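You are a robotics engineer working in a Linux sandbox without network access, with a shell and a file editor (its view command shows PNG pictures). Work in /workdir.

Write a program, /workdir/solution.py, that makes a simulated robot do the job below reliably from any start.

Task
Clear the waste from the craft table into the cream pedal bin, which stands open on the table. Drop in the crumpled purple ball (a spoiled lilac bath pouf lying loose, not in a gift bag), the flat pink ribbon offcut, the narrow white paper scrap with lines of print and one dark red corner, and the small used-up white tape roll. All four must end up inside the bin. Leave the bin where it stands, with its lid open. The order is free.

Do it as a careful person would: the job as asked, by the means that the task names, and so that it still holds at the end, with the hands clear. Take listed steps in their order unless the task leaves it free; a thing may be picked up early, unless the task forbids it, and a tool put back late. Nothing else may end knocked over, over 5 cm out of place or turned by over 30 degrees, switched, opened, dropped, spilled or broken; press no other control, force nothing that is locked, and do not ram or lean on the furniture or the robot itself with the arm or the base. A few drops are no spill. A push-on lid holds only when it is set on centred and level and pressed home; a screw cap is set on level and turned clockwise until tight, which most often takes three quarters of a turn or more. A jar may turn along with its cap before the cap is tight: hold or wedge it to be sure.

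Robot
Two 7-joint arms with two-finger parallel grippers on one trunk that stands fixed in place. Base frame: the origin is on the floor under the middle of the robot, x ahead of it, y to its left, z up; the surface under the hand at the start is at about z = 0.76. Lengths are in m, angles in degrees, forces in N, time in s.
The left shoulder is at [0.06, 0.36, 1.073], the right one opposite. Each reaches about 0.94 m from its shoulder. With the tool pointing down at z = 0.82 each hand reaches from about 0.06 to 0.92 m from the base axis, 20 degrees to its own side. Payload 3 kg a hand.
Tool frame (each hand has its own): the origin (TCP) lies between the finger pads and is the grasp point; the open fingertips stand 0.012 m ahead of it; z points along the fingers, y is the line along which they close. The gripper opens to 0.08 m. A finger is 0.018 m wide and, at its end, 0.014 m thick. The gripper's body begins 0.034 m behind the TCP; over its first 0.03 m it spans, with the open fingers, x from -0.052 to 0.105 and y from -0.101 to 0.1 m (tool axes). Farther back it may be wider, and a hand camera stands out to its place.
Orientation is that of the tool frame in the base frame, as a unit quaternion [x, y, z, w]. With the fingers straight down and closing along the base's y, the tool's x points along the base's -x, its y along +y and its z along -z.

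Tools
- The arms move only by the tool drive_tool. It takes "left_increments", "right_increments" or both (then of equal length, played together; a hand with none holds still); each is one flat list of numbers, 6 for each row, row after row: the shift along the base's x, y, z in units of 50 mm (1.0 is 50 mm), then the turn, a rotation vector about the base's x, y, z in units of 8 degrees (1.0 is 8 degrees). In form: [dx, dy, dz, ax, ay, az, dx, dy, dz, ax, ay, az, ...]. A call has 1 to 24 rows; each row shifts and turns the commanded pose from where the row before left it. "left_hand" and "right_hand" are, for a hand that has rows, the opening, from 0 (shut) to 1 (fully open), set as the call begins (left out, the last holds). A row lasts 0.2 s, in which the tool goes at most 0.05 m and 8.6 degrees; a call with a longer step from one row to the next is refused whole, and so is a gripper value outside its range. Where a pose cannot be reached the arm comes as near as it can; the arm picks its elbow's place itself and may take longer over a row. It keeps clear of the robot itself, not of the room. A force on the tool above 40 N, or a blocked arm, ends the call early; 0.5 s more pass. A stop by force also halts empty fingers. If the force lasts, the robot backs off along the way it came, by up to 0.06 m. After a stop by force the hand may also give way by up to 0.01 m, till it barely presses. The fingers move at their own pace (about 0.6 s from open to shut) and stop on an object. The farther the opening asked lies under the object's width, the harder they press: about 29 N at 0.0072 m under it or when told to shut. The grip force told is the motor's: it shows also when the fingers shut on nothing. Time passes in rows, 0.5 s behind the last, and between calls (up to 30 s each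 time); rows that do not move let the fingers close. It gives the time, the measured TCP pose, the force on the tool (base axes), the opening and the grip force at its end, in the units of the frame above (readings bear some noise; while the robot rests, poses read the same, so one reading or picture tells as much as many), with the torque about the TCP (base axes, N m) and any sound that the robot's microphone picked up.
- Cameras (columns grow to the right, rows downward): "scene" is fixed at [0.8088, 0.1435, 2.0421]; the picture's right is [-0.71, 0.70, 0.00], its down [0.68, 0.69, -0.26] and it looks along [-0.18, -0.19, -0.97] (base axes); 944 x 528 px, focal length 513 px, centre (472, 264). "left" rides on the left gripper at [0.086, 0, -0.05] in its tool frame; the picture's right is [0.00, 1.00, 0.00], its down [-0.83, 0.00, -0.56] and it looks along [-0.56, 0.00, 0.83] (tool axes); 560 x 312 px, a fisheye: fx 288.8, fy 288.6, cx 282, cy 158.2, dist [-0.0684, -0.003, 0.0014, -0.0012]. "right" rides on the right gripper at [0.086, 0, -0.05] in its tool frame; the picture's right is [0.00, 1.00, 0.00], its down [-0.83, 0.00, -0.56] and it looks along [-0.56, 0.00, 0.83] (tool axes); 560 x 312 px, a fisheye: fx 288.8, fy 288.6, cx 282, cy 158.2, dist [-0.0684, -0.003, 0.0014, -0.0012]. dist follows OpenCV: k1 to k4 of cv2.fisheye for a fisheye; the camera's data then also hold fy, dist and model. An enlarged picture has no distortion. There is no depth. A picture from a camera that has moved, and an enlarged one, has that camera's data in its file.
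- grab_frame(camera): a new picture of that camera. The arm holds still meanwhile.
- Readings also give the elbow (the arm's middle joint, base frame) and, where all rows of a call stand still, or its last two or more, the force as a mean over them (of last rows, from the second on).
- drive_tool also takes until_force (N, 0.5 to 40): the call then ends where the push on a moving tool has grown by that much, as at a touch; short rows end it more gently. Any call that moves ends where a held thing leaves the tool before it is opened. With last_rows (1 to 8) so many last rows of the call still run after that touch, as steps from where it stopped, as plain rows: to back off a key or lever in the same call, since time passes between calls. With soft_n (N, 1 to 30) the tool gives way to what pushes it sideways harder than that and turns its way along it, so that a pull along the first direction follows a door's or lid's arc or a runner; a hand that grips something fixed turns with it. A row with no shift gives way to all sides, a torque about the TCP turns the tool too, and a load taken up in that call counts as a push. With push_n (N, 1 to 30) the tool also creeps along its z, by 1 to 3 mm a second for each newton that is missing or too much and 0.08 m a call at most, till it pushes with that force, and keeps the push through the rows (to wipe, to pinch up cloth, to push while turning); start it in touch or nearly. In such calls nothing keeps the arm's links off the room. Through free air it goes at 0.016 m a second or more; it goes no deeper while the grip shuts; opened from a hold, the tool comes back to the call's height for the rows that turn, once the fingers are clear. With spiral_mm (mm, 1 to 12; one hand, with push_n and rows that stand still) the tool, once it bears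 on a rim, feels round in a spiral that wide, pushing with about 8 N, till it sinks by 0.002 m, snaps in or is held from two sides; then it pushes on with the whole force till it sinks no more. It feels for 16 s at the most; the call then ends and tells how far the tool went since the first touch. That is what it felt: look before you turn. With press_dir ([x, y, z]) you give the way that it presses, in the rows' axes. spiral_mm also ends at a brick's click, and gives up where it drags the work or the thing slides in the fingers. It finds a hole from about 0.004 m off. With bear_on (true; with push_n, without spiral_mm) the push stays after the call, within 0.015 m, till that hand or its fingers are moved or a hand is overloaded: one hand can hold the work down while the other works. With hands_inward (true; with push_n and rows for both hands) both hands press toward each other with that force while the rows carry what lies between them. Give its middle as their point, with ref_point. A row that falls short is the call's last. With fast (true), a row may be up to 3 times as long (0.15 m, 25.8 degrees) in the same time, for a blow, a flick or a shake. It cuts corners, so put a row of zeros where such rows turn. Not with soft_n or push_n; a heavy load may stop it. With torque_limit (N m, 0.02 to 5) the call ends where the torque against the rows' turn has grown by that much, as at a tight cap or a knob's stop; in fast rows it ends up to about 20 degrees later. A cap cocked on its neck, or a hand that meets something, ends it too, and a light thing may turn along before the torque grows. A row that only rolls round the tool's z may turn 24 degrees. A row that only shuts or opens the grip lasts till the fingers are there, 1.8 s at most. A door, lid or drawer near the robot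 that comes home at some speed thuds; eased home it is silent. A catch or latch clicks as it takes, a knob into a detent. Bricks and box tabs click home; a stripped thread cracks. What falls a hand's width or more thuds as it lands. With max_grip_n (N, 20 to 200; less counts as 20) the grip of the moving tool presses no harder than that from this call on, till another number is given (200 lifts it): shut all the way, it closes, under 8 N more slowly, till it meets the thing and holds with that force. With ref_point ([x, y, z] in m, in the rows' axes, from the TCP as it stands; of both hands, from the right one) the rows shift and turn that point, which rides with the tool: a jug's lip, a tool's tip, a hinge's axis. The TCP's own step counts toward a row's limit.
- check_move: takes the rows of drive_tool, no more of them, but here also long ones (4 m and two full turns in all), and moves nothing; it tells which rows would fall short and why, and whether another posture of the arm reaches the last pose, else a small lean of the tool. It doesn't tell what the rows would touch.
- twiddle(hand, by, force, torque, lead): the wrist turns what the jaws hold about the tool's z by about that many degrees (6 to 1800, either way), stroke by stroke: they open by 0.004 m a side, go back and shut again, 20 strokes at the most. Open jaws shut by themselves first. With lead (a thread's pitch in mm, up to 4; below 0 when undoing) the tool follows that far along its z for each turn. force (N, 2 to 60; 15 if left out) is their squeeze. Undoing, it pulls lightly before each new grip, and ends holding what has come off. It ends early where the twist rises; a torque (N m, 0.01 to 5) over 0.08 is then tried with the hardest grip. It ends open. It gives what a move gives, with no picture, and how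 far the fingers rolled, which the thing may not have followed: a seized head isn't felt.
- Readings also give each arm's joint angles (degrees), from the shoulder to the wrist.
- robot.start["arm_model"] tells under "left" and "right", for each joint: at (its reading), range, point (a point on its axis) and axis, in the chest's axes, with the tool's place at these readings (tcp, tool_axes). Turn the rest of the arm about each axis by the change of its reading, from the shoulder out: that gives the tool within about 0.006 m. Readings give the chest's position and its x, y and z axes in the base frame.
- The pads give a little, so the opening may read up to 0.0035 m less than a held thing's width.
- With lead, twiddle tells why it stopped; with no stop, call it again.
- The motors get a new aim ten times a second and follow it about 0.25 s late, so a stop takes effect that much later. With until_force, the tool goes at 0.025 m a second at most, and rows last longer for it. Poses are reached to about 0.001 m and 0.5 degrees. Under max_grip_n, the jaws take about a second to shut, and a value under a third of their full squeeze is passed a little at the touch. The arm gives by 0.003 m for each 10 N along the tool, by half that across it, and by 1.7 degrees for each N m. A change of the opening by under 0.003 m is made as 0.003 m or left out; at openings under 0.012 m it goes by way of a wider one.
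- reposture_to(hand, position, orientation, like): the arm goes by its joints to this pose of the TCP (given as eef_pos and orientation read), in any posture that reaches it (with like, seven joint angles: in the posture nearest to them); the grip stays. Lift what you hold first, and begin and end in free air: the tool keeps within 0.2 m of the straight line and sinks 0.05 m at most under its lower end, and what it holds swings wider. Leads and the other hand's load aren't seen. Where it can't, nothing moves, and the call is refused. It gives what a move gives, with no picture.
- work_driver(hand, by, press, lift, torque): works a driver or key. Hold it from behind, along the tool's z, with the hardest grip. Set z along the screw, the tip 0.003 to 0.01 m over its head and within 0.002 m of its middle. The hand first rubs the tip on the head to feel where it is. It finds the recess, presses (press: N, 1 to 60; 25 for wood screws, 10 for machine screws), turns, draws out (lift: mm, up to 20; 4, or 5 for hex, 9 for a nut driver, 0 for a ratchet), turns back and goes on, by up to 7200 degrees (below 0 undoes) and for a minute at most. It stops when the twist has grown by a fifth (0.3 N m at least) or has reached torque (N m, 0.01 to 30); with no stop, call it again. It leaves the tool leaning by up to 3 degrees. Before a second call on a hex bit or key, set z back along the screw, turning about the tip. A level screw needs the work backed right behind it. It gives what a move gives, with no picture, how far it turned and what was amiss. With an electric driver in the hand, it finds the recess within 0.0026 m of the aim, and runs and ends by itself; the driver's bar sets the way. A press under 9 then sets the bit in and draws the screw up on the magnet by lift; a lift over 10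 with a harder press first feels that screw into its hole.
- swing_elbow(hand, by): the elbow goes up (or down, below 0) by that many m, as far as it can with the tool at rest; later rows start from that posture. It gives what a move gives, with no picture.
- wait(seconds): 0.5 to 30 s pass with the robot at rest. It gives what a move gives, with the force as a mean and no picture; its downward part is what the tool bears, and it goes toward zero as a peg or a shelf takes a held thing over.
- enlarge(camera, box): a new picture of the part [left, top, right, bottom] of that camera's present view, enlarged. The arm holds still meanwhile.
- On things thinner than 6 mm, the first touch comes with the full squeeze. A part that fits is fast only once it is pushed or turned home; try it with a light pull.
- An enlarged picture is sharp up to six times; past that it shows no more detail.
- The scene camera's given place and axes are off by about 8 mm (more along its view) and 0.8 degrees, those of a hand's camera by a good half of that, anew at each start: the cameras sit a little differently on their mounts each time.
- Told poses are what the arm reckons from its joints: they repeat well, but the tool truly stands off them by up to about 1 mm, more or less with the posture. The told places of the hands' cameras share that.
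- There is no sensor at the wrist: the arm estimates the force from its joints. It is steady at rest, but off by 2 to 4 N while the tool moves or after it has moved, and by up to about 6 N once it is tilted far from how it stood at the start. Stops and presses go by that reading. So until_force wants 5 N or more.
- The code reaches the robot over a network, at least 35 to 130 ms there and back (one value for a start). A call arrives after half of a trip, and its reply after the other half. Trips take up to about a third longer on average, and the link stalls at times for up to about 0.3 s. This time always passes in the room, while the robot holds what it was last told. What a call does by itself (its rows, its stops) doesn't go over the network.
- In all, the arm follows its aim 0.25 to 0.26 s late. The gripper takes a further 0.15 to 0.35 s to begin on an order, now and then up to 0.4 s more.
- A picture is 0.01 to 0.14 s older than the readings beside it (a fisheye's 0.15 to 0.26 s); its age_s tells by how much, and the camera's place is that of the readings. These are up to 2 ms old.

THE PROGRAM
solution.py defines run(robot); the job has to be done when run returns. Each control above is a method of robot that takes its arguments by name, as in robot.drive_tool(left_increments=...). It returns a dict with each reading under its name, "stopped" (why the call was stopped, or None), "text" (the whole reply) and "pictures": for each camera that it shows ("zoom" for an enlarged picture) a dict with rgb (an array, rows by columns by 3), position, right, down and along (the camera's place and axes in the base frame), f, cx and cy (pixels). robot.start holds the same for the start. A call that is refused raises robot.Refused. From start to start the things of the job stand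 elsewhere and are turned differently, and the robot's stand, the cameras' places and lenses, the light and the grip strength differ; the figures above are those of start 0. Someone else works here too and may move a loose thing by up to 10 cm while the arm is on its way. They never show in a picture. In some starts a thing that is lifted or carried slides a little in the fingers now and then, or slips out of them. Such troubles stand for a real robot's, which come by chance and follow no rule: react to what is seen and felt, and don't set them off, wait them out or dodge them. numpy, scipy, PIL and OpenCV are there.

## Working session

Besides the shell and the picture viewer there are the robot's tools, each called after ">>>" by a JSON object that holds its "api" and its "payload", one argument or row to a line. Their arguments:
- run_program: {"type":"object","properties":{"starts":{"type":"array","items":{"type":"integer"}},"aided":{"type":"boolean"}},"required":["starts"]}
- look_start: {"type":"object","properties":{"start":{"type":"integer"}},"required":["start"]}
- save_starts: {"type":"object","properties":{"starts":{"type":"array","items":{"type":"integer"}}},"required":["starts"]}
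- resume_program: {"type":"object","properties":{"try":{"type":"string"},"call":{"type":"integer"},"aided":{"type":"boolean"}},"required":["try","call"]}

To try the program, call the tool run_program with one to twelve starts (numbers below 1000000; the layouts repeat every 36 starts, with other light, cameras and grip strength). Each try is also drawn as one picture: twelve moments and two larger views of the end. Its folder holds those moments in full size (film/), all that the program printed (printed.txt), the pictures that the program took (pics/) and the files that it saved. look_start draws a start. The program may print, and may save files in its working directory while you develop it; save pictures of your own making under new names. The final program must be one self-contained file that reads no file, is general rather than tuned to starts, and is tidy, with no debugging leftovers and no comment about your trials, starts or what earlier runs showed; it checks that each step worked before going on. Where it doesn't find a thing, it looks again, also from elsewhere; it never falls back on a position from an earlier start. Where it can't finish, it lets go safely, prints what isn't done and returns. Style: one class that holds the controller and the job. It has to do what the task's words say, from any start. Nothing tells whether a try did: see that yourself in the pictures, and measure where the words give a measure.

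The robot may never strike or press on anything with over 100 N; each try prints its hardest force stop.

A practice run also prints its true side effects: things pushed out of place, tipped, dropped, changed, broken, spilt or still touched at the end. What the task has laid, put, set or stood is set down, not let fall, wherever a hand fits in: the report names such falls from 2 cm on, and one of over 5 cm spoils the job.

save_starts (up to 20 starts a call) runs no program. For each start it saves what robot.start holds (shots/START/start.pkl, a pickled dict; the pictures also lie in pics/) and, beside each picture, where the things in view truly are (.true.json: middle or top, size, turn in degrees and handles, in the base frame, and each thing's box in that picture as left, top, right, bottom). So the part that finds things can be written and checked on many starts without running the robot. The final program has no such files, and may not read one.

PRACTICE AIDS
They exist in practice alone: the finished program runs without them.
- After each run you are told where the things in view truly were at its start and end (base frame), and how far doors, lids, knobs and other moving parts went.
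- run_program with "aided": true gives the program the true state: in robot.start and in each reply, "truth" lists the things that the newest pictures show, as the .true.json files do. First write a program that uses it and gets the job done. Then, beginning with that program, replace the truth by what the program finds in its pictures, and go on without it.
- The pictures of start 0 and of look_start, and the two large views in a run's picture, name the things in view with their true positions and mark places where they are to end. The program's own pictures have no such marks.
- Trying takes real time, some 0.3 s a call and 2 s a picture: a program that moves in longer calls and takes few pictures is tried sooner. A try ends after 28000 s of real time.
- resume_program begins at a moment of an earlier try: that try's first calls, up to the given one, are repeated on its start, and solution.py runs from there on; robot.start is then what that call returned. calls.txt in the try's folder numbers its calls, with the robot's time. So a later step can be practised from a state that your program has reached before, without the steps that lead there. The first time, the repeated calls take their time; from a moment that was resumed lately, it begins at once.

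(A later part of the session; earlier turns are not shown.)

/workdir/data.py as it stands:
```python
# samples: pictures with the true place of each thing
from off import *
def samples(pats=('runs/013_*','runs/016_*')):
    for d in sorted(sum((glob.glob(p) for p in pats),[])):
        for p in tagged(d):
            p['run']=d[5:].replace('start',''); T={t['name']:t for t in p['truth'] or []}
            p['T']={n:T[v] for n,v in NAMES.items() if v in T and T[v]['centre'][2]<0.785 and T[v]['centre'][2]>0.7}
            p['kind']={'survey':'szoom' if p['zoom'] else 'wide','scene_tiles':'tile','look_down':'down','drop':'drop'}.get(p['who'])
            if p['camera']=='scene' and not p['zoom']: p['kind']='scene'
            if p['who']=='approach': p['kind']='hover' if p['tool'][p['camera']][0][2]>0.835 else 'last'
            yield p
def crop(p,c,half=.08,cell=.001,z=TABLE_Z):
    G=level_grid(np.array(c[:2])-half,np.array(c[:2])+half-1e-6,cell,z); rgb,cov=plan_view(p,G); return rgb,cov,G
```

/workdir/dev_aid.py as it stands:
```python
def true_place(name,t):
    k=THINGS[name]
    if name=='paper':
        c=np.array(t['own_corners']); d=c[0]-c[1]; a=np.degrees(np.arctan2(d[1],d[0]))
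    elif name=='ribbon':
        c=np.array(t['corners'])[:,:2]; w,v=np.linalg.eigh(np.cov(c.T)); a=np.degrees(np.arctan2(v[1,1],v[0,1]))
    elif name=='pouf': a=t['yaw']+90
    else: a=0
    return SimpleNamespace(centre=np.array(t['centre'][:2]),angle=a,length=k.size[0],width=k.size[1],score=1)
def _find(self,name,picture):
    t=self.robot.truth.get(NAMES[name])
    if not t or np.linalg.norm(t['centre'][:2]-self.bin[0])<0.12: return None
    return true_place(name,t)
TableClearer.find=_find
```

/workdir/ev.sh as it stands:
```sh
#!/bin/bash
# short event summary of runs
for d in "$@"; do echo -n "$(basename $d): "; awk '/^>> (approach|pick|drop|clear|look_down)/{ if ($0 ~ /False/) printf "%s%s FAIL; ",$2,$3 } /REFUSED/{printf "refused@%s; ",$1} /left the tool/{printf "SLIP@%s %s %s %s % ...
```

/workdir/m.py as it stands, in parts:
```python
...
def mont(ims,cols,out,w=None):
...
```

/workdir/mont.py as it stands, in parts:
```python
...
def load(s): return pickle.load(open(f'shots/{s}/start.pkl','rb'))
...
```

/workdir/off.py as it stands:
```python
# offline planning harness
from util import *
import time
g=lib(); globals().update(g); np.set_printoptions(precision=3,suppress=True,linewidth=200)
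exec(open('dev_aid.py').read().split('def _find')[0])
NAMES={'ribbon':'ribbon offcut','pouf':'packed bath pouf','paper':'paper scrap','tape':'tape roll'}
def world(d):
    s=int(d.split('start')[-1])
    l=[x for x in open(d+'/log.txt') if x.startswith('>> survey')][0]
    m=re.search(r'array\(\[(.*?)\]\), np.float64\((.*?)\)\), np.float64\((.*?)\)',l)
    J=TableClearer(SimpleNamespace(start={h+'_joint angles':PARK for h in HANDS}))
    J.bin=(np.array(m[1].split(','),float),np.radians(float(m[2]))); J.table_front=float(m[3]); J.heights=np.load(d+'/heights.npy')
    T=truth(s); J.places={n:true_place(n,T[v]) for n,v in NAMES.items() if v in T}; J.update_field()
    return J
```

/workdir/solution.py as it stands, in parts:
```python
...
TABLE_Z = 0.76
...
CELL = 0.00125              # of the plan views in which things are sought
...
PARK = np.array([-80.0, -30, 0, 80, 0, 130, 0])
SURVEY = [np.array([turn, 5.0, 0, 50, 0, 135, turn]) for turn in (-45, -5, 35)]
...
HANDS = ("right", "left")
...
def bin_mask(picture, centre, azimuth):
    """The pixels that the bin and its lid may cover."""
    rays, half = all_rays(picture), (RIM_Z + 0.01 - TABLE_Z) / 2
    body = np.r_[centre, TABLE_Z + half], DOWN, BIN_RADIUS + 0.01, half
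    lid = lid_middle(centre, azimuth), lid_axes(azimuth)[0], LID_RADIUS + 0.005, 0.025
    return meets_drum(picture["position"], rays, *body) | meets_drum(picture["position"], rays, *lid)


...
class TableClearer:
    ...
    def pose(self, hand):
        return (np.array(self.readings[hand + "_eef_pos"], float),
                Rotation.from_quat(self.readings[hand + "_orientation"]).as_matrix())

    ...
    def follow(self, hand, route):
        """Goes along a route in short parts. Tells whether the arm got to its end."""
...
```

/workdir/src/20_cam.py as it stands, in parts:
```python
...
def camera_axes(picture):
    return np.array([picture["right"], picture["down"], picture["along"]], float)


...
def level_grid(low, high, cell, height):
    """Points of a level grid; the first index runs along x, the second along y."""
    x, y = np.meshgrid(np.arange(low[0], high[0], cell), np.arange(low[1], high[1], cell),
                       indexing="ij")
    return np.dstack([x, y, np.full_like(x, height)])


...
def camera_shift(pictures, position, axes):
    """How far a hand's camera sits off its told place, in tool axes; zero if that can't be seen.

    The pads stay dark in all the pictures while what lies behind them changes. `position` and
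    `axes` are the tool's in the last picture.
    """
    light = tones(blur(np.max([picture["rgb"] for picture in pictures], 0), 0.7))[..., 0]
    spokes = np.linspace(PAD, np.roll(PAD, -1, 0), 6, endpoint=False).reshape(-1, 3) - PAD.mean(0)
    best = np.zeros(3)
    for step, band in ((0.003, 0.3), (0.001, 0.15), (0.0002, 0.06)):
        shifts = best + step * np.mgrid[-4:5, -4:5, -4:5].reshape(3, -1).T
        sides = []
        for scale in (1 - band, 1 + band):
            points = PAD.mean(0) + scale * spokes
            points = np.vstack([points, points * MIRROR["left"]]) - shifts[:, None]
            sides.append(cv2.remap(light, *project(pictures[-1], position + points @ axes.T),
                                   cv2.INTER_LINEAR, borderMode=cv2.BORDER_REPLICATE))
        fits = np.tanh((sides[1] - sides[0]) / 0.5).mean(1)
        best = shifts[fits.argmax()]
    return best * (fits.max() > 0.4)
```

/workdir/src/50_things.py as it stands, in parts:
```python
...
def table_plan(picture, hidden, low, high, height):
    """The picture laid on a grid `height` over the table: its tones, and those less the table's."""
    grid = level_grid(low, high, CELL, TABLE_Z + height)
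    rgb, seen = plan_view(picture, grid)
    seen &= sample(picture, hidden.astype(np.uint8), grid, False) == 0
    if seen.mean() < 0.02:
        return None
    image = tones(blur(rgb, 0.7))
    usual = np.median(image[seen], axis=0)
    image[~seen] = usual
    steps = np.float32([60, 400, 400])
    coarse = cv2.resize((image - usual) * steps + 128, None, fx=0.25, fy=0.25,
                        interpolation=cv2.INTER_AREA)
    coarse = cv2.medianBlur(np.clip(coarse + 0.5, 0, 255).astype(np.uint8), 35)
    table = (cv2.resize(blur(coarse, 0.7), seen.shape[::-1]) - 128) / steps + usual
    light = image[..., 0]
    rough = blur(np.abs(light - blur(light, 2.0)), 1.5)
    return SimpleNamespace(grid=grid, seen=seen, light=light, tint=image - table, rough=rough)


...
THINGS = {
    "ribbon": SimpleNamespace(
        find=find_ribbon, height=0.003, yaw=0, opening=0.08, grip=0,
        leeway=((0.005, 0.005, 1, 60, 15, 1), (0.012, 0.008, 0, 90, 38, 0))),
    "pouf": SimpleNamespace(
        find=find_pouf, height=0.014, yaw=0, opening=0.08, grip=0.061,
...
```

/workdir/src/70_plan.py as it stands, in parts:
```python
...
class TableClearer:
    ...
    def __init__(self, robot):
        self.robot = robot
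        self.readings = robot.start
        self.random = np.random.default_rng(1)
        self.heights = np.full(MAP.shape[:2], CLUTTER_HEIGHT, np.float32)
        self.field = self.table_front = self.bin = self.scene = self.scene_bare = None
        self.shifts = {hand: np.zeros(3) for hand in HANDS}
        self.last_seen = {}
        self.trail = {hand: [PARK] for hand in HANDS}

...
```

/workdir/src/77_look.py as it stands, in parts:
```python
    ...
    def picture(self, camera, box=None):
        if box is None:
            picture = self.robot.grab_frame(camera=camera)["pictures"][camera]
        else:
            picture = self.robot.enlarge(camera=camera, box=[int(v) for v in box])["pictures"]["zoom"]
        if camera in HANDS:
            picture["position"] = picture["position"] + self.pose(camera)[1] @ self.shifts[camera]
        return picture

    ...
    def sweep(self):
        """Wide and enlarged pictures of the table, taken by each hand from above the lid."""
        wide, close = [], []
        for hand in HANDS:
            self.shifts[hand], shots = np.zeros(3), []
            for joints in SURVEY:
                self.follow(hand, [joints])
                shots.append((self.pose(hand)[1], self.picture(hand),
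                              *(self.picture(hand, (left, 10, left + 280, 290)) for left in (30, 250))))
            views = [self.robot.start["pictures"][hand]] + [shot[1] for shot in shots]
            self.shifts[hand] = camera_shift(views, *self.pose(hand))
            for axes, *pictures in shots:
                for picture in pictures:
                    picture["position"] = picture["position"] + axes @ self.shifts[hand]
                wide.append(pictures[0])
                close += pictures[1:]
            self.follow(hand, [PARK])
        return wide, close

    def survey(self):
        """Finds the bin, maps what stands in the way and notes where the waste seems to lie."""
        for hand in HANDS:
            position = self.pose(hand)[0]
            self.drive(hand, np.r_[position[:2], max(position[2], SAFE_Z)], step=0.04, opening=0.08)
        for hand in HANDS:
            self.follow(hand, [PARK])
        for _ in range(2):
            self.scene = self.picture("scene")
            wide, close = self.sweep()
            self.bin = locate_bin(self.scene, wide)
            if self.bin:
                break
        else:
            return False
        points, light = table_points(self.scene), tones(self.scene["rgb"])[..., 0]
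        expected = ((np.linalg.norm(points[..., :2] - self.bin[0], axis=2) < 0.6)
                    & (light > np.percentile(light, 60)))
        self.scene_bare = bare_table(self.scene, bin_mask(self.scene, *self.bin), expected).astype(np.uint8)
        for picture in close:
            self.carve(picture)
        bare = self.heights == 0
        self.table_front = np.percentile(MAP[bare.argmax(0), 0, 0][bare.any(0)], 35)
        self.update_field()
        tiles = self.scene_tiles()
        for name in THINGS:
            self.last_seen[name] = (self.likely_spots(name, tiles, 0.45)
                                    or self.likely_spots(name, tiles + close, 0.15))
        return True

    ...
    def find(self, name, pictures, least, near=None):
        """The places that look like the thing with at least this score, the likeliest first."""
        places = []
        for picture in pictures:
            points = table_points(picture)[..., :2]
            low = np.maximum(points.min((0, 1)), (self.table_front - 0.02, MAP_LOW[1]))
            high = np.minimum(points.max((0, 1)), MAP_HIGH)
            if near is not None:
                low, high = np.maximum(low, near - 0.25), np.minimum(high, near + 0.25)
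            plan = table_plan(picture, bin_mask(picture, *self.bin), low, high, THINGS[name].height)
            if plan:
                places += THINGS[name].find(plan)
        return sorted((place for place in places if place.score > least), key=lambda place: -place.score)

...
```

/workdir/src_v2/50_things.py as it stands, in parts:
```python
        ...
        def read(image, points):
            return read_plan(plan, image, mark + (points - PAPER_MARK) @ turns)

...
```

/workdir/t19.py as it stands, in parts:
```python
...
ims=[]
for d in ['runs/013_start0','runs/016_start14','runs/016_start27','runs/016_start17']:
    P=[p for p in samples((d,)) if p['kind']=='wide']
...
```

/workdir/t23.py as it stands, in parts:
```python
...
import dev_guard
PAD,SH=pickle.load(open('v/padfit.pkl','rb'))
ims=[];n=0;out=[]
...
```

```bash
cd /workdir && python - <<'E'
s=open('src/77_look.py').read()
a=s.index('        wide, close = [], []'); b=s.index('    def survey')
s=s[:a]+'''        wide, close = [], []
        for hand in HANDS:
            for joints in SURVEY:
                self.follow(hand, [joints])
                wide.append(self.picture(hand))
                close += [self.picture(hand, (left, 10, left + 280, 290)) for left in (30, 250)]
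            shift = camera_shift(wide[-3:], *self.pose(hand))
            self.shifts[hand] += shift
            for picture in wide[-3:] + close[-6:]:
                picture["position"] += shift @ camera_axes(picture)
            self.follow(hand, [PARK])
        return wide, close

'''+s[b:]
s=s.replace('''        if camera in HANDS:
            picture["position"] = picture["position"] + self.pose(camera)[1] @ self.shifts[camera]
''','''        picture["position"] = picture["position"] + self.shifts[camera] @ camera_axes(picture)
''')
s=s.replace('''            plan = table_plan(picture, bin_mask(picture, *self.bin), low, high, THINGS[name].height)
            if plan:
                places += THINGS[name].find(plan)
''','''            plan = table_plan(picture, bin_mask(picture, *self.bin), low, high, THINGS[name].height)
            if plan:
                places += THINGS[name].find(plan)
''')
open('src/77_look.py','w').write(s)
s=open('src/70_plan.py').read()
s=s.replace('self.shifts = {hand: np.zeros(3) for hand in HANDS}','self.shifts = {camera: np.zeros(3) for camera in ("scene", *HANDS)}')
open('src/70_plan.py','w').write(s)
s=open('src/20_cam.py').read()
s=s.replace('told place, in tool axes; zero',"told place, in its own axes; zero").replace('    return best * (fits.max() > 0.4)','    return camera_axes(pictures[-1]) @ axes @ best * (fits.max() > 0.4)')
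open('src/20_cam.py','w').write(s)
s=open('src/50_things.py').read()
s=s.replace('''    grid = level_grid(low, high, CELL, TABLE_Z + height)
''','''    if (high - low).min() < 0.08:
        return None
    grid = level_grid(low, high, CELL, TABLE_Z + height)
''')
open('src/50_things.py','w').write(s)
E
cat src/*.py dev_log.py > solution.py; cat > t24.py <<'E'
from data import *
import dev_guard
d='runs/016_start14'; J=world(d); P=list(samples((d,)))
W=[p for p in P if p['kind']=='wide'][:3]; pos,q,_=W[-1]['tool']['right']; A=Rotation.from_quat(q).as_matrix()
s=camera_shift(W,np.array(pos),A); print(s@camera_axes(W[-1])@A, pickle.load(open('v/padfit.pkl','rb'))[1]['016_14','right'])
T=[p for p in P if p['kind']=='tile'][:7]
for n in THINGS:
    t=time.time(); print(n,[(p.centre,round(p.score,2)) for p in J.find(n,T,.1)],J.places[n].centre,time.time()-t)
E
timeout 300 python t24.py
```

```text
Traceback (most recent call last):
  File "/workdir/t24.py", line 3, in <module>
    d='runs/016_start14'; J=world(d); P=list(samples((d,)))
                            ~~~~~^^^
  File "/workdir/off.py", line 13, in world
    T=truth(s); J.places={n:true_place(n,T[v]) for n,v in NAMES.items() if v in T}; J.update_field()
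                            ~~~~~~~~~~^^^^^^^^
  File "<string>", line 9, in true_place
AttributeError: 'types.SimpleNamespace' object has no attribute 'size'
```

```bash
cd /workdir && sed -i "s/    k=THINGS\[name\]/    k=SimpleNamespace(size=dict(ribbon=(.085,.045),pouf=(.096,.07),paper=(.11,.04),tape=(.043,.043))[name])/" dev_aid.py && timeout 300 python t24.py
```

```text
[-0.001 -0.002  0.006] [-0.001 -0.002  0.006]
ribbon [(array([ 0.847, -0.223]), 1.0), (array([ 0.847, -0.223]), 1.0), (array([ 0.848, -0.223]), 0.28)] [ 0.84  -0.217] 2.017714500427246
pouf [(array([ 0.658, -0.327]), 1.0), (array([ 0.658, -0.327]), 1.0), (array([ 0.657, -0.327]), 1.0), (array([ 0.658, -0.328]), 1.0), (array([ 0.657, -0.328]), 1.0), (array([ 0.657, -0.328]), 1.0)] [ 0.652 -0.321] 1.8302381038665771
paper [(array([ 0.84, -0.36]), 1.0), (array([ 0.84 , -0.361]), 1.0)] [ 0.833 -0.352] 2.046922206878662
tape [(array([0.816, 0.244]), 1.0), (array([0.679, 0.145]), 0.18), (array([0.679, 0.144]), 0.15)] [0.811 0.246] 1.8311376571655273
```

>>> {"api": "run_program", "payload": {
  "starts": [40,41,42,43,44,45,46,47]
}}

```text
start 40: the program ran to its end; ended at 308 s after 189 calls; force stops 0; side effects: none; picture: runs/017_start40/film.png
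truly, at the start (base frame, m): packed bath pouf middle [0.602, -0.471, 0.772], turned 0.0 degrees; pedal bin middle [0.568, -0.151, 0.933], turned -16.0 degrees; paper scrap middle [0.782, -0.502, 0.761], its own corners [[0.829, -0.466, 0.76], [0.724, -0.5, 0.76], [0.736, -0.538, 0.76], [0.841, -0.504, 0.76]], 100% lying open; ribbon offcut middle [0.79, -0.367, 0.762]; tape roll middle [0.708, 0.089, 0.769], turned -60.0 degrees; pedal bin lid middle [0.608, -0.009, 1.234], turned to 94.0 degrees (shut 0.0, open 94.0)
truly, at the end (base frame, m): packed bath pouf middle [0.537, -0.122, 0.796], turned -14.0 degrees; pedal bin middle [0.568, -0.151, 0.933], turned -16.0 degrees; paper scrap middle [0.571, -0.195, 0.797], its own corners [[0.586, -0.164, 0.791], [0.546, -0.173, 0.807], [0.532, -0.203, 0.785], [0.611, -0.194, 0.784]], 72% lying open; tape roll middle [0.65, -0.152, 0.794], turned 44.0 degrees
truly, parts that move: pedal bin lid turns from 0 (shut) to 94 (open) degrees: 94 at the start, 94 to 94 on the way, 94 at the end; turntable plate turns from 0 (shut) to 360 (open) degrees: 0 at the start, 0 to 0 on the way, 0 at the end; pedal turns from 0 (shut) to 6 (open) degrees: -0 at the start, -0 to -0 on the way, -0 at the end
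All four things are in the bin.

start 41: the program ran to its end; ended at 283 s after 179 calls; force stops 0; side effects: none; picture: runs/017_start41/film.png
truly, at the start (base frame, m): packed bath pouf middle [0.602, -0.271, 0.772], turned 0.0 degrees; pedal bin middle [0.586, 0.095, 0.933], turned 8.0 degrees; paper scrap middle [0.783, -0.302, 0.761], its own corners [[0.829, -0.266, 0.76], [0.724, -0.3, 0.76], [0.736, -0.338, 0.76], [0.841, -0.304, 0.76]], 100% lying open; ribbon offcut middle [0.79, -0.167, 0.762]; tape roll middle [0.738, 0.3, 0.769], turned -105.0 degrees; pedal bin lid middle [0.565, 0.241, 1.234], turned to 94.0 degrees (shut 0.0, open 94.0)
truly, at the end (base frame, m): packed bath pouf middle [0.526, 0.146, 0.795], turned 128.0 degrees; pedal bin middle [0.586, 0.095, 0.933], turned 8.0 degrees; paper scrap middle [0.537, 0.054, 0.797], its own corners [[0.576, 0.069, 0.786], [0.507, 0.081, 0.784], [0.492, 0.045, 0.79], [0.569, 0.03, 0.784]], 74% lying open; ribbon offcut middle [0.635, 0.163, 0.789]; tape roll middle [0.567, 0.109, 0.794], turned -84.0 degrees
truly, parts that move: pedal bin lid turns from 0 (shut) to 94 (open) degrees: 94 at the start, 94 to 94 on the way, 94 at the end; spray button slides from 0 (shut) to 4 (open) mm: -0 at the start, -0 to -0 on the way, -0 at the end; turntable plate turns from 0 (shut) to 360 (open) degrees: 0 at the start, 0 to 0 on the way, 0 at the end; pedal turns from 0 (shut) to 6 (open) degrees: -0 at the start, -0 to -0 on the way, -0 at the end
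All four things are in the bin.

start 42: the program ran to its end; ended at 286 s after 189 calls; force stops 0; side effects: none; picture: runs/017_start42/film.png
truly, at the start (base frame, m): packed bath pouf middle [0.502, -0.371, 0.772], turned 0.0 degrees; pedal bin middle [0.432, -0.052, 0.932], turned -60.0 degrees; paper scrap middle [0.683, -0.402, 0.761], its own corners [[0.729, -0.366, 0.76], [0.624, -0.4, 0.76], [0.636, -0.438, 0.76], [0.741, -0.404, 0.76]], 100% lying open; ribbon offcut middle [0.69, -0.267, 0.762]; tape roll middle [0.583, 0.434, 0.769], turned -77.0 degrees; pedal bin lid middle [0.56, 0.023, 1.234], turned to 94.0 degrees (shut 0.0, open 94.0)
truly, at the end (base frame, m): packed bath pouf middle [0.406, 0.021, 0.795], turned 108.0 degrees; pedal bin middle [0.432, -0.052, 0.932], turned -60.0 degrees; paper scrap middle [0.479, 0.027, 0.798], its own corners [[0.471, 0.01, 0.833], [0.444, 0.022, 0.784], [0.46, 0.059, 0.785], [0.489, 0.045, 0.832]], 58% lying open; tape roll middle [0.437, -0.039, 0.794], turned -146.0 degrees
truly, parts that move: pedal bin lid turns from 0 (shut) to 94 (open) degrees: 94 at the start, 94 to 94 on the way, 94 at the end; turntable plate turns from 0 (shut) to 360 (open) degrees: 0 at the start, 0 to 0 on the way, 0 at the end; pedal turns from 0 (shut) to 6 (open) degrees: -0 at the start, -0 to -0 on the way, -0 at the end
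All four things are in the bin.

start 43: the program ran to its end; ended at 464 s after 240 calls; force stops 1, the hardest at 40 N; side effects: none; picture: runs/017_start43/film.png
truly, at the start (base frame, m): packed bath pouf middle [0.502, -0.271, 0.772], turned 0.0 degrees; pedal bin middle [0.407, 0.126, 0.932], turned -174.0 degrees; paper scrap middle [0.683, -0.302, 0.761], its own corners [[0.729, -0.266, 0.76], [0.624, -0.3, 0.76], [0.636, -0.338, 0.76], [0.741, -0.304, 0.76]], 100% lying open; ribbon offcut middle [0.69, -0.167, 0.762]; tape roll middle [0.701, 0.369, 0.769], turned 163.0 degrees; pedal bin lid middle [0.422, -0.021, 1.234], turned to 94.0 degrees (shut 0.0, open 94.0); empty gift bag back handle middle [0.465, -0.498, 1.007], turned -88.0 degrees; empty gift bag front handle middle [0.465, -0.531, 1.001], turned -90.0 degrees
truly, at the end (base frame, m): packed bath pouf middle [0.498, -0.281, 0.772], turned -52.0 degrees; pedal bin middle [0.407, 0.126, 0.932], turned -174.0 degrees; tape roll middle [0.404, 0.121, 0.793], turned 111.0 degrees
truly, parts that move: pedal bin lid turns from 0 (shut) to 94 (open) degrees: 94 at the start, 94 to 94 on the way, 94 at the end; spray button slides from 0 (shut) to 4 (open) mm: -0 at the start, -0 to -0 on the way, -0 at the end; turntable plate turns from 0 (shut) to 360 (open) degrees: 0 at the start, 0 to 0 on the way, 0 at the end; pedal turns from 0 (shut) to 6 (open) degrees: -0 at the start, -0 to -0 on the way, -0 at the end
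Not in the bin: pouf

start 44: the program ran to its end; ended at 279 s after 172 calls; force stops 1, the hardest at 40 N; side effects: none; picture: runs/017_start44/film.png
truly, at the start (base frame, m): packed bath pouf middle [0.502, -0.271, 0.772], turned 0.0 degrees; pedal bin middle [0.416, 0.085, 0.932], turned 135.0 degrees; paper scrap middle [0.683, -0.302, 0.761], its own corners [[0.729, -0.266, 0.76], [0.624, -0.3, 0.76], [0.636, -0.338, 0.76], [0.741, -0.304, 0.76]], 100% lying open; ribbon offcut middle [0.69, -0.167, 0.762]; tape roll middle [0.575, 0.359, 0.769], turned 22.0 degrees; pedal bin lid middle [0.312, -0.02, 1.234], turned to 94.0 degrees (shut 0.0, open 94.0)
truly, at the end (base frame, m): packed bath pouf middle [0.348, 0.116, 0.796], turned 142.0 degrees; pedal bin middle [0.416, 0.085, 0.932], turned 135.0 degrees; paper scrap middle [0.4, 0.119, 0.804], its own corners [[0.396, 0.157, 0.824], [0.376, 0.091, 0.826], [0.374, 0.09, 0.786], [0.395, 0.156, 0.784]], 25% lying open; tape roll middle [0.419, 0.086, 0.794], turned 13.0 degrees
truly, parts that move: pedal bin lid turns from 0 (shut) to 94 (open) degrees: 94 at the start, 94 to 94 on the way, 94 at the end; turntable plate turns from 0 (shut) to 360 (open) degrees: 0 at the start, 0 to 0 on the way, 0 at the end; pedal turns from 0 (shut) to 6 (open) degrees: -0 at the start, -0 to -0 on the way, -0 at the end
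All four things are in the bin.

start 45: the program ran to its end; ended at 312 s after 192 calls; force stops 0; side effects: none; picture: runs/017_start45/film.png
truly, at the start (base frame, m): packed bath pouf middle [0.502, -0.371, 0.772], turned 0.0 degrees; pedal bin middle [0.406, 0.065, 0.932], turned 164.0 degrees; paper scrap middle [0.682, -0.402, 0.761], its own corners [[0.729, -0.366, 0.76], [0.624, -0.4, 0.76], [0.636, -0.438, 0.76], [0.741, -0.404, 0.76]], 100% lying open; ribbon offcut middle [0.69, -0.267, 0.762]; tape roll middle [0.673, 0.353, 0.769], turned -131.0 degrees; pedal bin lid middle [0.365, -0.077, 1.234], turned to 94.0 degrees (shut 0.0, open 94.0); empty gift bag back handle middle [0.465, -0.598, 1.007], turned -88.0 degrees; empty gift bag front handle middle [0.465, -0.631, 1.001], turned -90.0 degrees
truly, at the end (base frame, m): packed bath pouf middle [0.394, -0.012, 0.796], turned 82.0 degrees; pedal bin middle [0.406, 0.065, 0.932], turned 164.0 degrees; paper scrap middle [0.379, 0.144, 0.794], its own corners [[0.371, 0.094, 0.784], [0.353, 0.168, 0.822], [0.391, 0.18, 0.822], [0.409, 0.104, 0.784]], 82% lying open; tape roll middle [0.408, 0.067, 0.793], turned 100.0 degrees
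truly, parts that move: pedal bin lid turns from 0 (shut) to 94 (open) degrees: 94 at the start, 94 to 94 on the way, 94 at the end; turntable plate turns from 0 (shut) to 360 (open) degrees: 0 at the start, 0 to 0 on the way, 0 at the end; pedal turns from 0 (shut) to 6 (open) degrees: -0 at the start, -0 to -0 on the way, -0 at the end
All four things are in the bin.

start 46: the program ran to its end; ended at 316 s after 192 calls; force stops 0; side effects: none; picture: runs/017_start46/film.png
truly, at the start (base frame, m): packed bath pouf middle [0.452, -0.021, 0.772], turned 0.0 degrees; pedal bin middle [0.379, 0.238, 0.932], turned 158.0 degrees; paper scrap middle [0.633, -0.052, 0.761], its own corners [[0.679, -0.016, 0.76], [0.574, -0.05, 0.76], [0.586, -0.088, 0.76], [0.691, -0.054, 0.76]], 100% lying open; ribbon offcut middle [0.64, 0.083, 0.762]; tape roll middle [0.538, 0.568, 0.769], turned -97.0 degrees; pedal bin lid middle [0.323, 0.101, 1.234], turned to 94.0 degrees (shut 0.0, open 94.0); empty gift bag back handle middle [0.415, -0.248, 1.007], turned -88.0 degrees
truly, at the end (base frame, m): packed bath pouf middle [0.438, 0.21, 0.796], turned 165.0 degrees; pedal bin middle [0.379, 0.238, 0.932], turned 158.0 degrees; paper scrap middle [0.31, 0.271, 0.797], its own corners [[0.345, 0.233, 0.791], [0.275, 0.266, 0.824], [0.286, 0.305, 0.82], [0.36, 0.27, 0.789]], 82% lying open; tape roll middle [0.378, 0.23, 0.793], turned -144.0 degrees
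truly, parts that move: pedal bin lid turns from 0 (shut) to 94 (open) degrees: 94 at the start, 94 to 94 on the way, 94 at the end; turntable plate turns from 0 (shut) to 360 (open) degrees: 0 at the start, 0 to 0 on the way, 0 at the end; pedal turns from 0 (shut) to 6 (open) degrees: -0 at the start, -0 to -0 on the way, -0 at the end
All four things are in the bin.

start 47: the program ran to its end; ended at 276 s after 177 calls; force stops 0; side effects: none; picture: runs/017_start47/film.png
truly, at the start (base frame, m): packed bath pouf middle [0.602, -0.371, 0.772], turned 0.0 degrees; pedal bin middle [0.56, -0.035, 0.932], turned 13.0 degrees; paper scrap middle [0.782, -0.402, 0.761], its own corners [[0.829, -0.366, 0.76], [0.724, -0.4, 0.76], [0.736, -0.438, 0.76], [0.841, -0.404, 0.76]], 100% lying open; ribbon offcut middle [0.79, -0.267, 0.762]; tape roll middle [0.809, 0.318, 0.769], turned 12.0 degrees; pedal bin lid middle [0.526, 0.109, 1.234], turned to 94.0 degrees (shut 0.0, open 94.0); empty gift bag back handle middle [0.565, -0.598, 1.007], turned -88.0 degrees; empty gift bag front handle middle [0.565, -0.631, 1.001], turned -90.0 degrees
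truly, at the end (base frame, m): packed bath pouf middle [0.555, -0.036, 0.796], turned 22.0 degrees; pedal bin middle [0.56, -0.035, 0.932], turned 13.0 degrees; paper scrap middle [0.52, -0.097, 0.804], its own corners [[0.562, -0.087, 0.825], [0.481, -0.083, 0.82], [0.475, -0.101, 0.784], [0.566, -0.088, 0.786]], 46% lying open; ribbon offcut middle [0.49, 0.004, 0.789]; tape roll middle [0.613, -0.021, 0.793], turned -151.0 degrees
truly, parts that move: pedal bin lid turns from 0 (shut) to 94 (open) degrees: 94 at the start, 94 to 94 on the way, 94 at the end; pedal turns from 0 (shut) to 6 (open) degrees: -0 at the start, -0 to -0 on the way, -0 at the end; turntable plate turns from 0 (shut) to 360 (open) degrees: 0 at the start, 0 to 0 on the way, 0 at the end
All four things are in the bin.
```

```bash
cd /workdir && ./ev.sh runs/017_*; grep -n -i 'above 40\|force on the tool \(rose\|exceed\|was\)' runs/017_*/log.txt | cut -c1-260 | head; grep -h 'stopped' runs/017_*/log.txt | sed 's/.*stopped/stopped/' | sed 's/[0-9]\+/N/g' | cut -c1-200| sort | uniq -c
```

```text
017_start40: cpu 64
017_start41: cpu 56
017_start42: room0.011@160; room0.011@161; cpu 57
017_start43: noroute; noroute; SLIP@99 [ 0.507 -0.266 0.847]; pick('pouf', FAIL; clear('pouf', FAIL; noroute; SLIP@187 [ 0.503 -0.275 0.859]; pick('pouf', FAIL; clear('pouf', FAIL; noroute; SLIP@205 [ 0.508 -0.282 0.845]; pick('pouf', FAIL; clear('pouf', FAIL; noroute; approach('pouf', FAIL; clear('pouf', FAIL; noroute; approach('pouf', FAIL; clear('pouf', FAIL; noroute; approach('pouf', FAIL; clear('pouf', FAIL; cpu 139
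017_start44: noroute; cpu 67
017_start45: noroute; cpu 64
017_start46: room0.010@139; room0.001@141; room0.001@142; room0.001@143; cpu 60
017_start47: cpu 57
      8 stopped in row N (left hand): the force on the tool changed by as much as was asked; the commanded pose now lies on the row's line, as far along as the tool got 
     25 stopped in row N (right hand): the force on the tool changed by as much as was asked; the commanded pose now lies on the row's line, as far along as the tool got 
      2 stopped in row N (right hand): the force on the tool passed its limit at N N (the readings are from after the stop); the commanded pose is now the measured one 
      3 stopped in row N (right hand): the held thing left the tool; the commanded pose is now the measured one 
```

```bash
cd /workdir && awk '/clear \(.ribbon/{f=1} f' runs/017_start43/log.txt | grep -v ' repos \|enlarge' | cut -c1-200 | head -70
```

```text
>> clear ('ribbon', True)
>> plan_pose ('right', 'cost 0.5 rooms [0.107 0.107]', array([-0.005,  0.001, -0.002,  8.553,  1.175,  0.327,  0.204]), array([ 0.539, -0.269,  1.219]), array([  9.,  11.,   1.,  81.,   1., 121.,   2.
>> plan_pose ('left', 'cost 2.2 rooms [0.035 0.035]', array([ -0.002,  -0.009,   0.025, -29.695,  -1.816,  -4.836,   0.249]), array([ 0.445, -0.284,  1.243]), array([  36.,   24.,   37.,   75.,  -45.,
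>> plan_route ('right', 4, np.float64(1.5))
>> find ('pouf', 1, [(array([ 0.505, -0.274]), 87, 1.0), (array([ 0.504, -0.274]), 87, 1.0), (array([ 0.503, -0.274]), 86, 1.0)])
>> look_down ('pouf', array([ 0.512, -0.273]), True)
>> plan_pose ('right', 'cost 0.9 rooms [0.044 0.085]', array([ 0.   ,  0.   ,  0.   , -0.008, -0.78 ,  0.   ,  0.017]), array([ 0.505, -0.274,  0.774]), array([  2.,   8.,   9., 146.,  -4.,  26., -72.
>> plan_pose ('right', 'cost 0.6 rooms [0.035 0.035]', array([-0.001, -0.002,  0.002, 50.591, -8.359, -3.365, -0.11 ]), array([0.404, 0.121, 1.131]), array([46., 12., 11., 93., -5., 84.,  6.]))
>> plan_route ('right', 4, np.float64(8.7))
>> plan_pose ('left', 'cost 7.0 rooms [0.036 0.028]', array([0.   , 0.   , 0.   , 0.19 , 4.688, 0.   , 0.046]), array([ 0.505, -0.273,  0.774]), array([ 92.,  79., -73.,  66.,  77.,  77., -65.]))
>> plan_pose ('left', 'cost 1.3 rooms [0.037 0.037]', array([ -0.001,   0.001,   0.003, -33.482,  -4.546,  -4.433,  -0.225]), array([0.405, 0.123, 1.132]), array([ 31., -22.,   1., 132.,   5.,  75.,  
>> plan_route False
>> plan_route ('right', 2, np.float64(1.1))
93 grab_frame {'camera': 'right'} slight_shift
>> find ('pouf', 1, [(array([ 0.507, -0.268]), 95, 1.0), (array([ 0.507, -0.268]), 95, 1.0)])
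>> slight_shift ('pouf', array([0.002, 0.006]))
94 drive r t157.4 [ 0.507 -0.267  0.859] q [  3   8   9 146  -4  27 -72] dq  F [ 0.3 -0.4 -2.7] gap 0.0797 room 0.084 {'right_hand': 1.0}  
95 drive r t158.8 [ 0.506 -0.268  0.814] q [  4  15   7 145  -8  19 -70] dq  F [ 0.9 -0.9 -1.7] gap 0.0797 room 0.062   
96 grab_frame {'camera': 'right'} slight_shift
>> find ('pouf', 1, [(array([ 0.504, -0.268]), 98, 1.0), (array([ 0.505, -0.268]), 99, 0.94)])
>> slight_shift ('pouf', array([-0.002,  0.   ]))
>> approach ('pouf', True)
97 drive r t163.0 [ 0.507 -0.268  0.773] q [  6  23   4 144 -11  14 -67] dq  F [ 1.  -1.5 -1.1] gap 0.0797 room 0.046 {'until_force': 5} stopped in row 17 (right hand): the force on the tool changed b
98 drive r t164.9 [ 0.507 -0.268  0.773] q [  6  23   4 144 -11  14 -67] dq  F [ 1.  -1.4 -1.1] gap 0.0676 room 0.046 {'right_hand': 0.7625}  
99 drive r t166.2 [ 0.507 -0.266  0.847] q [  3  10   8 146  -6  24 -70] dq  F [-0.1  1.3 -0.5] gap 0.0605 room 0.080  stopped in row 5 (right hand): the held thing left the tool; the commanded pose i
100 drive r t167.6 [ 0.507 -0.267  0.859] q [  2   8   9 146  -5  26 -71] dq  F [ 0.5  1.  -2.8] gap 0.08 room 0.086 {'right_hand': 1.0}  
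>> pick ('pouf', False)
>> clear ('pouf', False)
>> plan_pose ('right', 'cost 0.5 rooms [0.105 0.105]', array([ -0.006,  -0.001,  -0.002, -18.441,   0.378,  -2.741,   0.34 ]), array([ 0.644, -0.315,  1.218]), array([   1.,  -12.,    4.,  122.,  -16.
>> plan_pose ('left', 'cost 5.3 rooms [0.042 0.042]', array([ -0.022,   0.026,  -0.006,  74.353, -17.682,  -1.722,   0.531]), array([ 0.707, -0.106,  1.18 ]), array([ 33.,  44., -16.,  50.,  63.,  82.
>> plan_route ('right', 2, np.float64(0.7))
>> find ('paper', 1, [(array([ 0.685, -0.3  ]), 16, 1.0)])
>> look_down ('paper', array([ 0.693, -0.308]), True)
>> plan_pose ('right', 'cost 9.9 rooms [0.014 0.031]', array([ 0.004,  0.001,  0.   ,  1.705, 26.721,  0.   , -0.149]), array([ 0.681, -0.291,  0.773]), array([ 53.,  39., -41., 114.,  -4.,  36.,  94.
>> plan_pose ('right', 'cost 0.9 rooms [0.036 0.036]', array([ 0.003,  0.002,  0.006, 51.408, -6.448, -4.523,  0.192]), array([0.408, 0.125, 1.135]), array([45., 11., 12., 94., -6., 82.,  6.]))
>> plan_route ('right', 6, np.float64(10.4))
>> plan_pose None
>> plan_route ('right', 2, np.float64(2.0))
116 grab_frame {'camera': 'right'} slight_shift
>> find ('paper', 1, [(array([ 0.68 , -0.301]), 18, 0.96), (array([ 0.682, -0.269]), 140, 0.01)])
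>> slight_shift ('paper', array([-0.004, -0.001]))
117 drive r t194.4 [ 0.666 -0.261  0.85 ] q [ 54  38 -41 115  -4  35  94] dq  F [ 1.1  0.8 -1.7] gap 0.0561 room 0.033 {'right_hand': 0.7}  
118 drive r t195.8 [ 0.672 -0.278  0.809] q [ 50  43 -39 114  -3  31  93] dq  F [ 1.   0.8 -2.3] gap 0.0561 room 0.020   
119 grab_frame {'camera': 'right'} slight_shift
>> find ('paper', 1, [(array([ 0.683, -0.302]), 18, 0.88)])
>> slight_shift ('paper', array([ 0.003, -0.001]))
>> approach ('paper', True)
120 drive r t199.4 [ 0.677 -0.292  0.777] q [ 46  48 -36 111  -1  28  93] dq  F [ 0.7  1.5 -2. ] gap 0.0561 room 0.016 {'until_force': 5} stopped in row 14 (right hand): the force on the tool changed 
121 drive r t200.6 [ 0.677 -0.291  0.776] q [ 46  48 -36 111  -1  28  93] dq  F [-0.1  0.   6.9] gap 0.0558 room 0.016 {'push_n': 5}  
122 drive r t207.6 [ 0.677 -0.291  0.776] q [ 46  48 -37 112  -1  28  93] dq  F [-0.4  1.3  4.9] gap 0.0025 room 0.016 {'push_n': 5, 'right_hand': 0.0}  
123 drive r t209.1 [ 0.666 -0.262  0.848] q [ 54  39 -41 115  -4  35  94] dq  F [-0.8  0.6 -1.4] gap 0.0019 room 0.032   
>> pick ('paper', True)
134 drive r t227.3 [0.408 0.125 1.135] q [44 11 13 94 -7 82  6] dq  F [ 0.2  1.3 -1.5] gap 0.0797 room 0.036 {'right_hand': 1.0}  
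135 drive r t230.1 [0.408 0.125 1.135] q [44 11 13 94 -7 82  6] dq  F [ 0.3  1.3 -1.5] gap 0.0 room 0.036 {'right_hand': 0.0}  
136 drive r t232.1 [0.408 0.125 1.135] q [44 11 13 94 -7 82  6] dq  F [ 0.1  1.3 -1.6] gap 0.0797 room 0.036 {'right_hand': 1.0}  
>> drop ('paper', True)
>> clear ('paper', True)
>> plan_pose ('right', 'cost 6.5 rooms [0.027 0.027]', array([ -0.055,  -0.065,  -0.02 , -13.11 ,  -8.373,  -5.447,   0.822]), array([0.547, 0.287, 1.188]), array([  77.,   46.,  -33.,   50.,  -15.,  
>> plan_pose ('left', 'cost 1.1 rooms [0.147 0.147]', array([-0.008,  0.009,  0.015, 76.978,  1.976, -2.401,  0.079]), array([0.695, 0.403, 1.237]), array([-15.,  24.,   1.,  64.,  30., 103.,  68.]))
>> plan_route ('right', 3, np.float64(2.3))
>> plan_route ('left', 1, np.float64(0.9))
>> find ('tape', 1, [(array([0.704, 0.364]), 0, 1.0)])
>> look_down ('tape', array([0.714, 0.365]), True)
>> plan_pose None
>> plan_pose ('left', 'cost 0.6 rooms [0.032 0.05 ]', array([ 0.   ,  0.   ,  0.   , -9.323,  1.056,  0.   , -0.108]), array([0.704, 0.364, 0.774]), array([ -3.,  32.,   3., 107.,  -2.,  40.,  -8.]))
>> plan_pose ('left', 'cost 1.0 rooms [0.041 0.041]', array([ -0.001,   0.   ,  -0.002, -60.855,   0.217,  -3.816,  -0.304]), array([0.404, 0.122, 1.127]), array([ 22., -24.,  10., 135.,   8.,  71., -
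>> plan_route ('left', 2, np.float64(4.2))
>> plan_route ('left', 1, np.float64(0.8))
152 grab_frame {'camera': 'left'} slight_shift
>> find ('tape', 1, [(array([0.701, 0.37 ]), 0, 0.64), (array([0.558, 0.185]), 0, 0.26), (array([0.823, 0.455]), 0, 0.12), (array([0.621, 0.565]), 0, 0.08)])
```

```bash
cd /workdir && grep -B4 -A3 'passed its limit' runs/017_start43/log.txt runs/017_start44/log.txt | cut -d/ -f3- | cut -c9-230; awk '/clear \(.tape/{f=1} f' runs/017_start43/log.txt | grep  "find\|slight\|'pouf'\|left the tool\|0.7625" | cut -c1-170; grep -A1 -B2 'room 0.001' runs/017_start46/log.txt | cut -c1-200; grep '>> survey' runs/017_start4[36]/log.txt | cut -c1-600
```

```text
202 grab_frame {'camera': 'right'} slight_shift
>> find ('pouf', 1, [(array([ 0.507, -0.281]), 74, 1.0), (array([ 0.506, -0.281]), 81, 0.99)])
>> slight_shift ('pouf', array([-0.001,  0.003]))
>> approach ('pouf', True)
203 drive r t372.5 [ 0.508 -0.284  0.773] q [ -8  23  13 143 -25  16 -43] dq  F [-0.9 -0.4 -1.5] gap 0.08 room 0.053 {'until_force': 5} stopped in row 16 (right hand): the force on the tool passed its limit at 40 N (the re
204 drive r t374.4 [ 0.508 -0.284  0.773] q [ -8  23  13 143 -25  16 -43] dq  F [-0.7 -0.4 -1.9] gap 0.0673 room 0.053 {'right_hand': 0.7625}  
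205 drive r t375.6 [ 0.508 -0.282  0.845] q [-14  11  22 145 -13  25 -52] dq  F [ 0.2 -0.2 -2.1] gap 0.0598 room 0.072  stopped in row 5 (right hand): the held thing left the tool; the commanded pose is now the measured on
206 drive r t377.0 [ 0.508 -0.282  0.859] q [-14   9  23 146 -11  28 -54] dq  F [-0.9 -1.5 -3.3] gap 0.0797 room 0.077 {'right_hand': 1.0}  

>> slight_shift ('ribbon', array([ 0.   , -0.001]))
>> approach ('ribbon', True)
69 drive r t93.7 [ 0.693 -0.169  0.773] q [18 45 -2 98  4 38 49] dq  F [1.  0.3 2.2] gap 0.0798 room 0.049 {'until_force': 5} stopped in row 16 (right hand): the force on the tool changed by as much as was asked; the comma
70 drive r t94.9 [ 0.693 -0.169  0.773] q [18 45 -2 98  4 38 49] dq  F [-0.9 -0.2  6.6] gap 0.0798 room 0.049 {'push_n': 5}  
71 drive r t96.3 [ 0.693 -0.17   0.773] q [18 45 -2 98  4 38 49] dq  F [0.9 0.4 0.8] gap 0.0017 room 0.048 {'push_n': 5, 'right_hand': 0.0} stopped in row 1 (right hand): the force on the tool passed its limit at 40 N (the
72 drive r t98.0 [ 0.693 -0.17   0.859] q [ 19  35  -2 100   4  46  50] dq  F [ 0.9 -0.6 -0.6] gap 0.0017 room 0.049   
>> pick ('ribbon', True)
73 repos r t99.5 [ 0.737 -0.117  1.128] q [21 24 -6 80 20 67 42] dq [-1  0  1  0  0  0  0] F [2.1 0.2 0. ] gap 0.0017 room 0.076   
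>> find ('pouf', 1, [(array([ 0.501, -0.279]), 99, 1.0), (array([ 0.501, -0.279]), 98, 1.0), (array([ 0.5  , -0.279]), 97, 1.0)])
>> look_down ('pouf', array([ 0.505, -0.274]), True)
181 grab_frame {'camera': 'right'} slight_shift
>> find ('pouf', 1, [(array([ 0.503, -0.276]), 101, 1.0), (array([ 0.503, -0.276]), 101, 1.0)])
>> slight_shift ('pouf', array([0.002, 0.002]))
184 grab_frame {'camera': 'right'} slight_shift
>> find ('pouf', 1, [(array([ 0.503, -0.275]), 107, 1.0), (array([ 0.503, -0.275]), 107, 1.0)])
>> slight_shift ('pouf', array([-0.001,  0.002]))
>> approach ('pouf', True)
186 drive r t335.3 [ 0.503 -0.275  0.772] q [ -7  23  14 144 -23  15 -71] dq  F [-1.5 -0.2 -2. ] gap 0.0673 room 0.053 {'right_hand': 0.7625}  
187 drive r t336.8 [ 0.503 -0.275  0.859] q [-15   8  25 147  -8  26 -82] dq  F [ 1.2 -0.9 -2.4] gap 0.0605 room 0.098  stopped in row 5 (right hand): the held thing left
>> pick ('pouf', False)
>> clear ('pouf', False)
>> find ('pouf', 1, [(array([ 0.504, -0.284]), 72, 1.0), (array([ 0.503, -0.284]), 72, 1.0), (array([ 0.503, -0.284]), 71, 1.0)])
>> look_down ('pouf', array([ 0.501, -0.279]), True)
199 grab_frame {'camera': 'right'} slight_shift
>> find ('pouf', 1, [(array([ 0.508, -0.284]), 75, 0.58), (array([ 0.506, -0.283]), 68, 0.54)])
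>> slight_shift ('pouf', array([ 0.004, -0.   ]))
202 grab_frame {'camera': 'right'} slight_shift
>> find ('pouf', 1, [(array([ 0.507, -0.281]), 74, 1.0), (array([ 0.506, -0.281]), 81, 0.99)])
>> slight_shift ('pouf', array([-0.001,  0.003]))
>> approach ('pouf', True)
204 drive r t374.4 [ 0.508 -0.284  0.773] q [ -8  23  13 143 -25  16 -43] dq  F [-0.7 -0.4 -1.9] gap 0.0673 room 0.053 {'right_hand': 0.7625}  
205 drive r t375.6 [ 0.508 -0.282  0.845] q [-14  11  22 145 -13  25 -52] dq  F [ 0.2 -0.2 -2.1] gap 0.0598 room 0.072  stopped in row 5 (right hand): the held thing left
>> pick ('pouf', False)
>> clear ('pouf', False)
>> find ('pouf', 1, [(array([ 0.499, -0.281]), -145, 1.0), (array([ 0.498, -0.281]), -145, 1.0), (array([ 0.497, -0.281]), -146, 1.0)])
>> look_down ('pouf', array([ 0.504, -0.284]), True)
217 grab_frame {'camera': 'right'} slight_shift
>> find ('pouf', 1, [])
>> slight_shift ('pouf', None)
>> approach ('pouf', False)
>> clear ('pouf', False)
>> find ('pouf', 1, [(array([ 0.499, -0.281]), -144, 1.0), (array([ 0.498, -0.281]), -145, 1.0), (array([ 0.498, -0.28 ]), -145, 1.0)])
>> look_down ('pouf', array([ 0.499, -0.281]), True)
227 grab_frame {'camera': 'right'} slight_shift
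>> find ('pouf', 1, [])
>> slight_shift ('pouf', None)
>> approach ('pouf', False)
>> clear ('pouf', False)
>> find ('pouf', 1, [(array([ 0.497, -0.282]), -145, 1.0), (array([ 0.497, -0.282]), -147, 1.0), (array([ 0.496, -0.282]), -147, 1.0)])
>> look_down ('pouf', array([ 0.499, -0.281]), True)
236 grab_frame {'camera': 'right'} slight_shift
>> find ('pouf', 1, [])
>> slight_shift ('pouf', None)
>> approach ('pouf', False)
>> clear ('pouf', False)
>> slight_shift ('paper', array([0.   , 0.001]))
>> approach ('paper', True)
141 drive r t226.3 [ 0.626 -0.043  0.775] q [ 43  44 -12 101 -17  39 110] dq  F [0.9 0.3 0. ] gap 0.0558 room 0.001 {'until_force': 5} stopped in row 14 (right hand): the force on the tool changed by 
142 drive r t227.6 [ 0.627 -0.043  0.775] q [ 43  44 -12 101 -17  39 110] dq  F [-0.5 -1.2  6.4] gap 0.0558 room 0.001 {'push_n': 5}  
143 drive r t231.2 [ 0.627 -0.043  0.775] q [ 43  44 -12 101 -17  38 110] dq  F [1.6 0.7 4.6] gap 0.0015 room 0.001 {'push_n': 5, 'right_hand': 0.0}  
144 drive r t232.9 [ 0.624 -0.041  0.855] q [ 44  35 -12 103 -16  45 108] dq  F [ 1.2  0.3 -1.1] gap 0.0015 room 0.013   
runs/017_start43/log.txt:>> survey ((array([0.404, 0.121]), np.float64(276.0)), np.float64(0.29500000000000015), {'ribbon': [array([ 0.702, -0.171])], 'pouf': [array([ 0.512, -0.273])], 'paper': [array([ 0.693, -0.308])], 'tape': [array([0.714, 0.365])]}, {'scene': array([0., 0., 0.]), 'right': array([ 0.001,  0.004, -0.009]), 'left': array([-0.005, -0.001, -0.004])})
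runs/017_start46/log.txt:>> survey ((array([0.374, 0.231]), np.float64(248.99999999999997)), np.float64(0.24250000000000013), {'ribbon': [array([0.632, 0.071])], 'pouf': [array([ 0.441, -0.035])], 'paper': [array([ 0.624, -0.068])], 'tape': [array([0.526, 0.563])]}, {'scene': array([0., 0., 0.]), 'right': array([ 0.004, -0.004,  0.003]), 'left': array([-0.004, -0.001,  0.003])})
```

```bash
cd /workdir && python - <<'E'
s=open('data.py').read()
s=s.replace("'survey':'szoom'","'sweep':'szoom' if p['zoom'] else 'wide','survey':'szoom'").replace("if p['who']=='approach'","if p['who'] in('approach','slight_shift')")
open('data.py','w').write(s)
E
cat > show.py <<'E'
from data import *
import sys
d,name=sys.argv[1:3]; kinds=sys.argv[3].split(',') if len(sys.argv)>3 else ('hover','last','down')
ims=[]
for p in samples((d,)):
    if p['name']==name and p['kind'] in kinds:
        im=p['rgb'][...,::-1].copy(); im=cv2.resize(im,None,fx=312/im.shape[0],fy=312/im.shape[0],interpolation=cv2.INTER_AREA)
        cv2.putText(im,p['file'].split('/')[-1][:3]+' '+p['kind'],(5,15),0,.5,(0,255,0),1); ims.append(im)
mont(ims[:int(sys.argv[4]) if len(sys.argv)>4 else 12],3,'v/a.png')
E
python show.py runs/017_start43 pouf hover,last 9
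```

```text
(no output)
```

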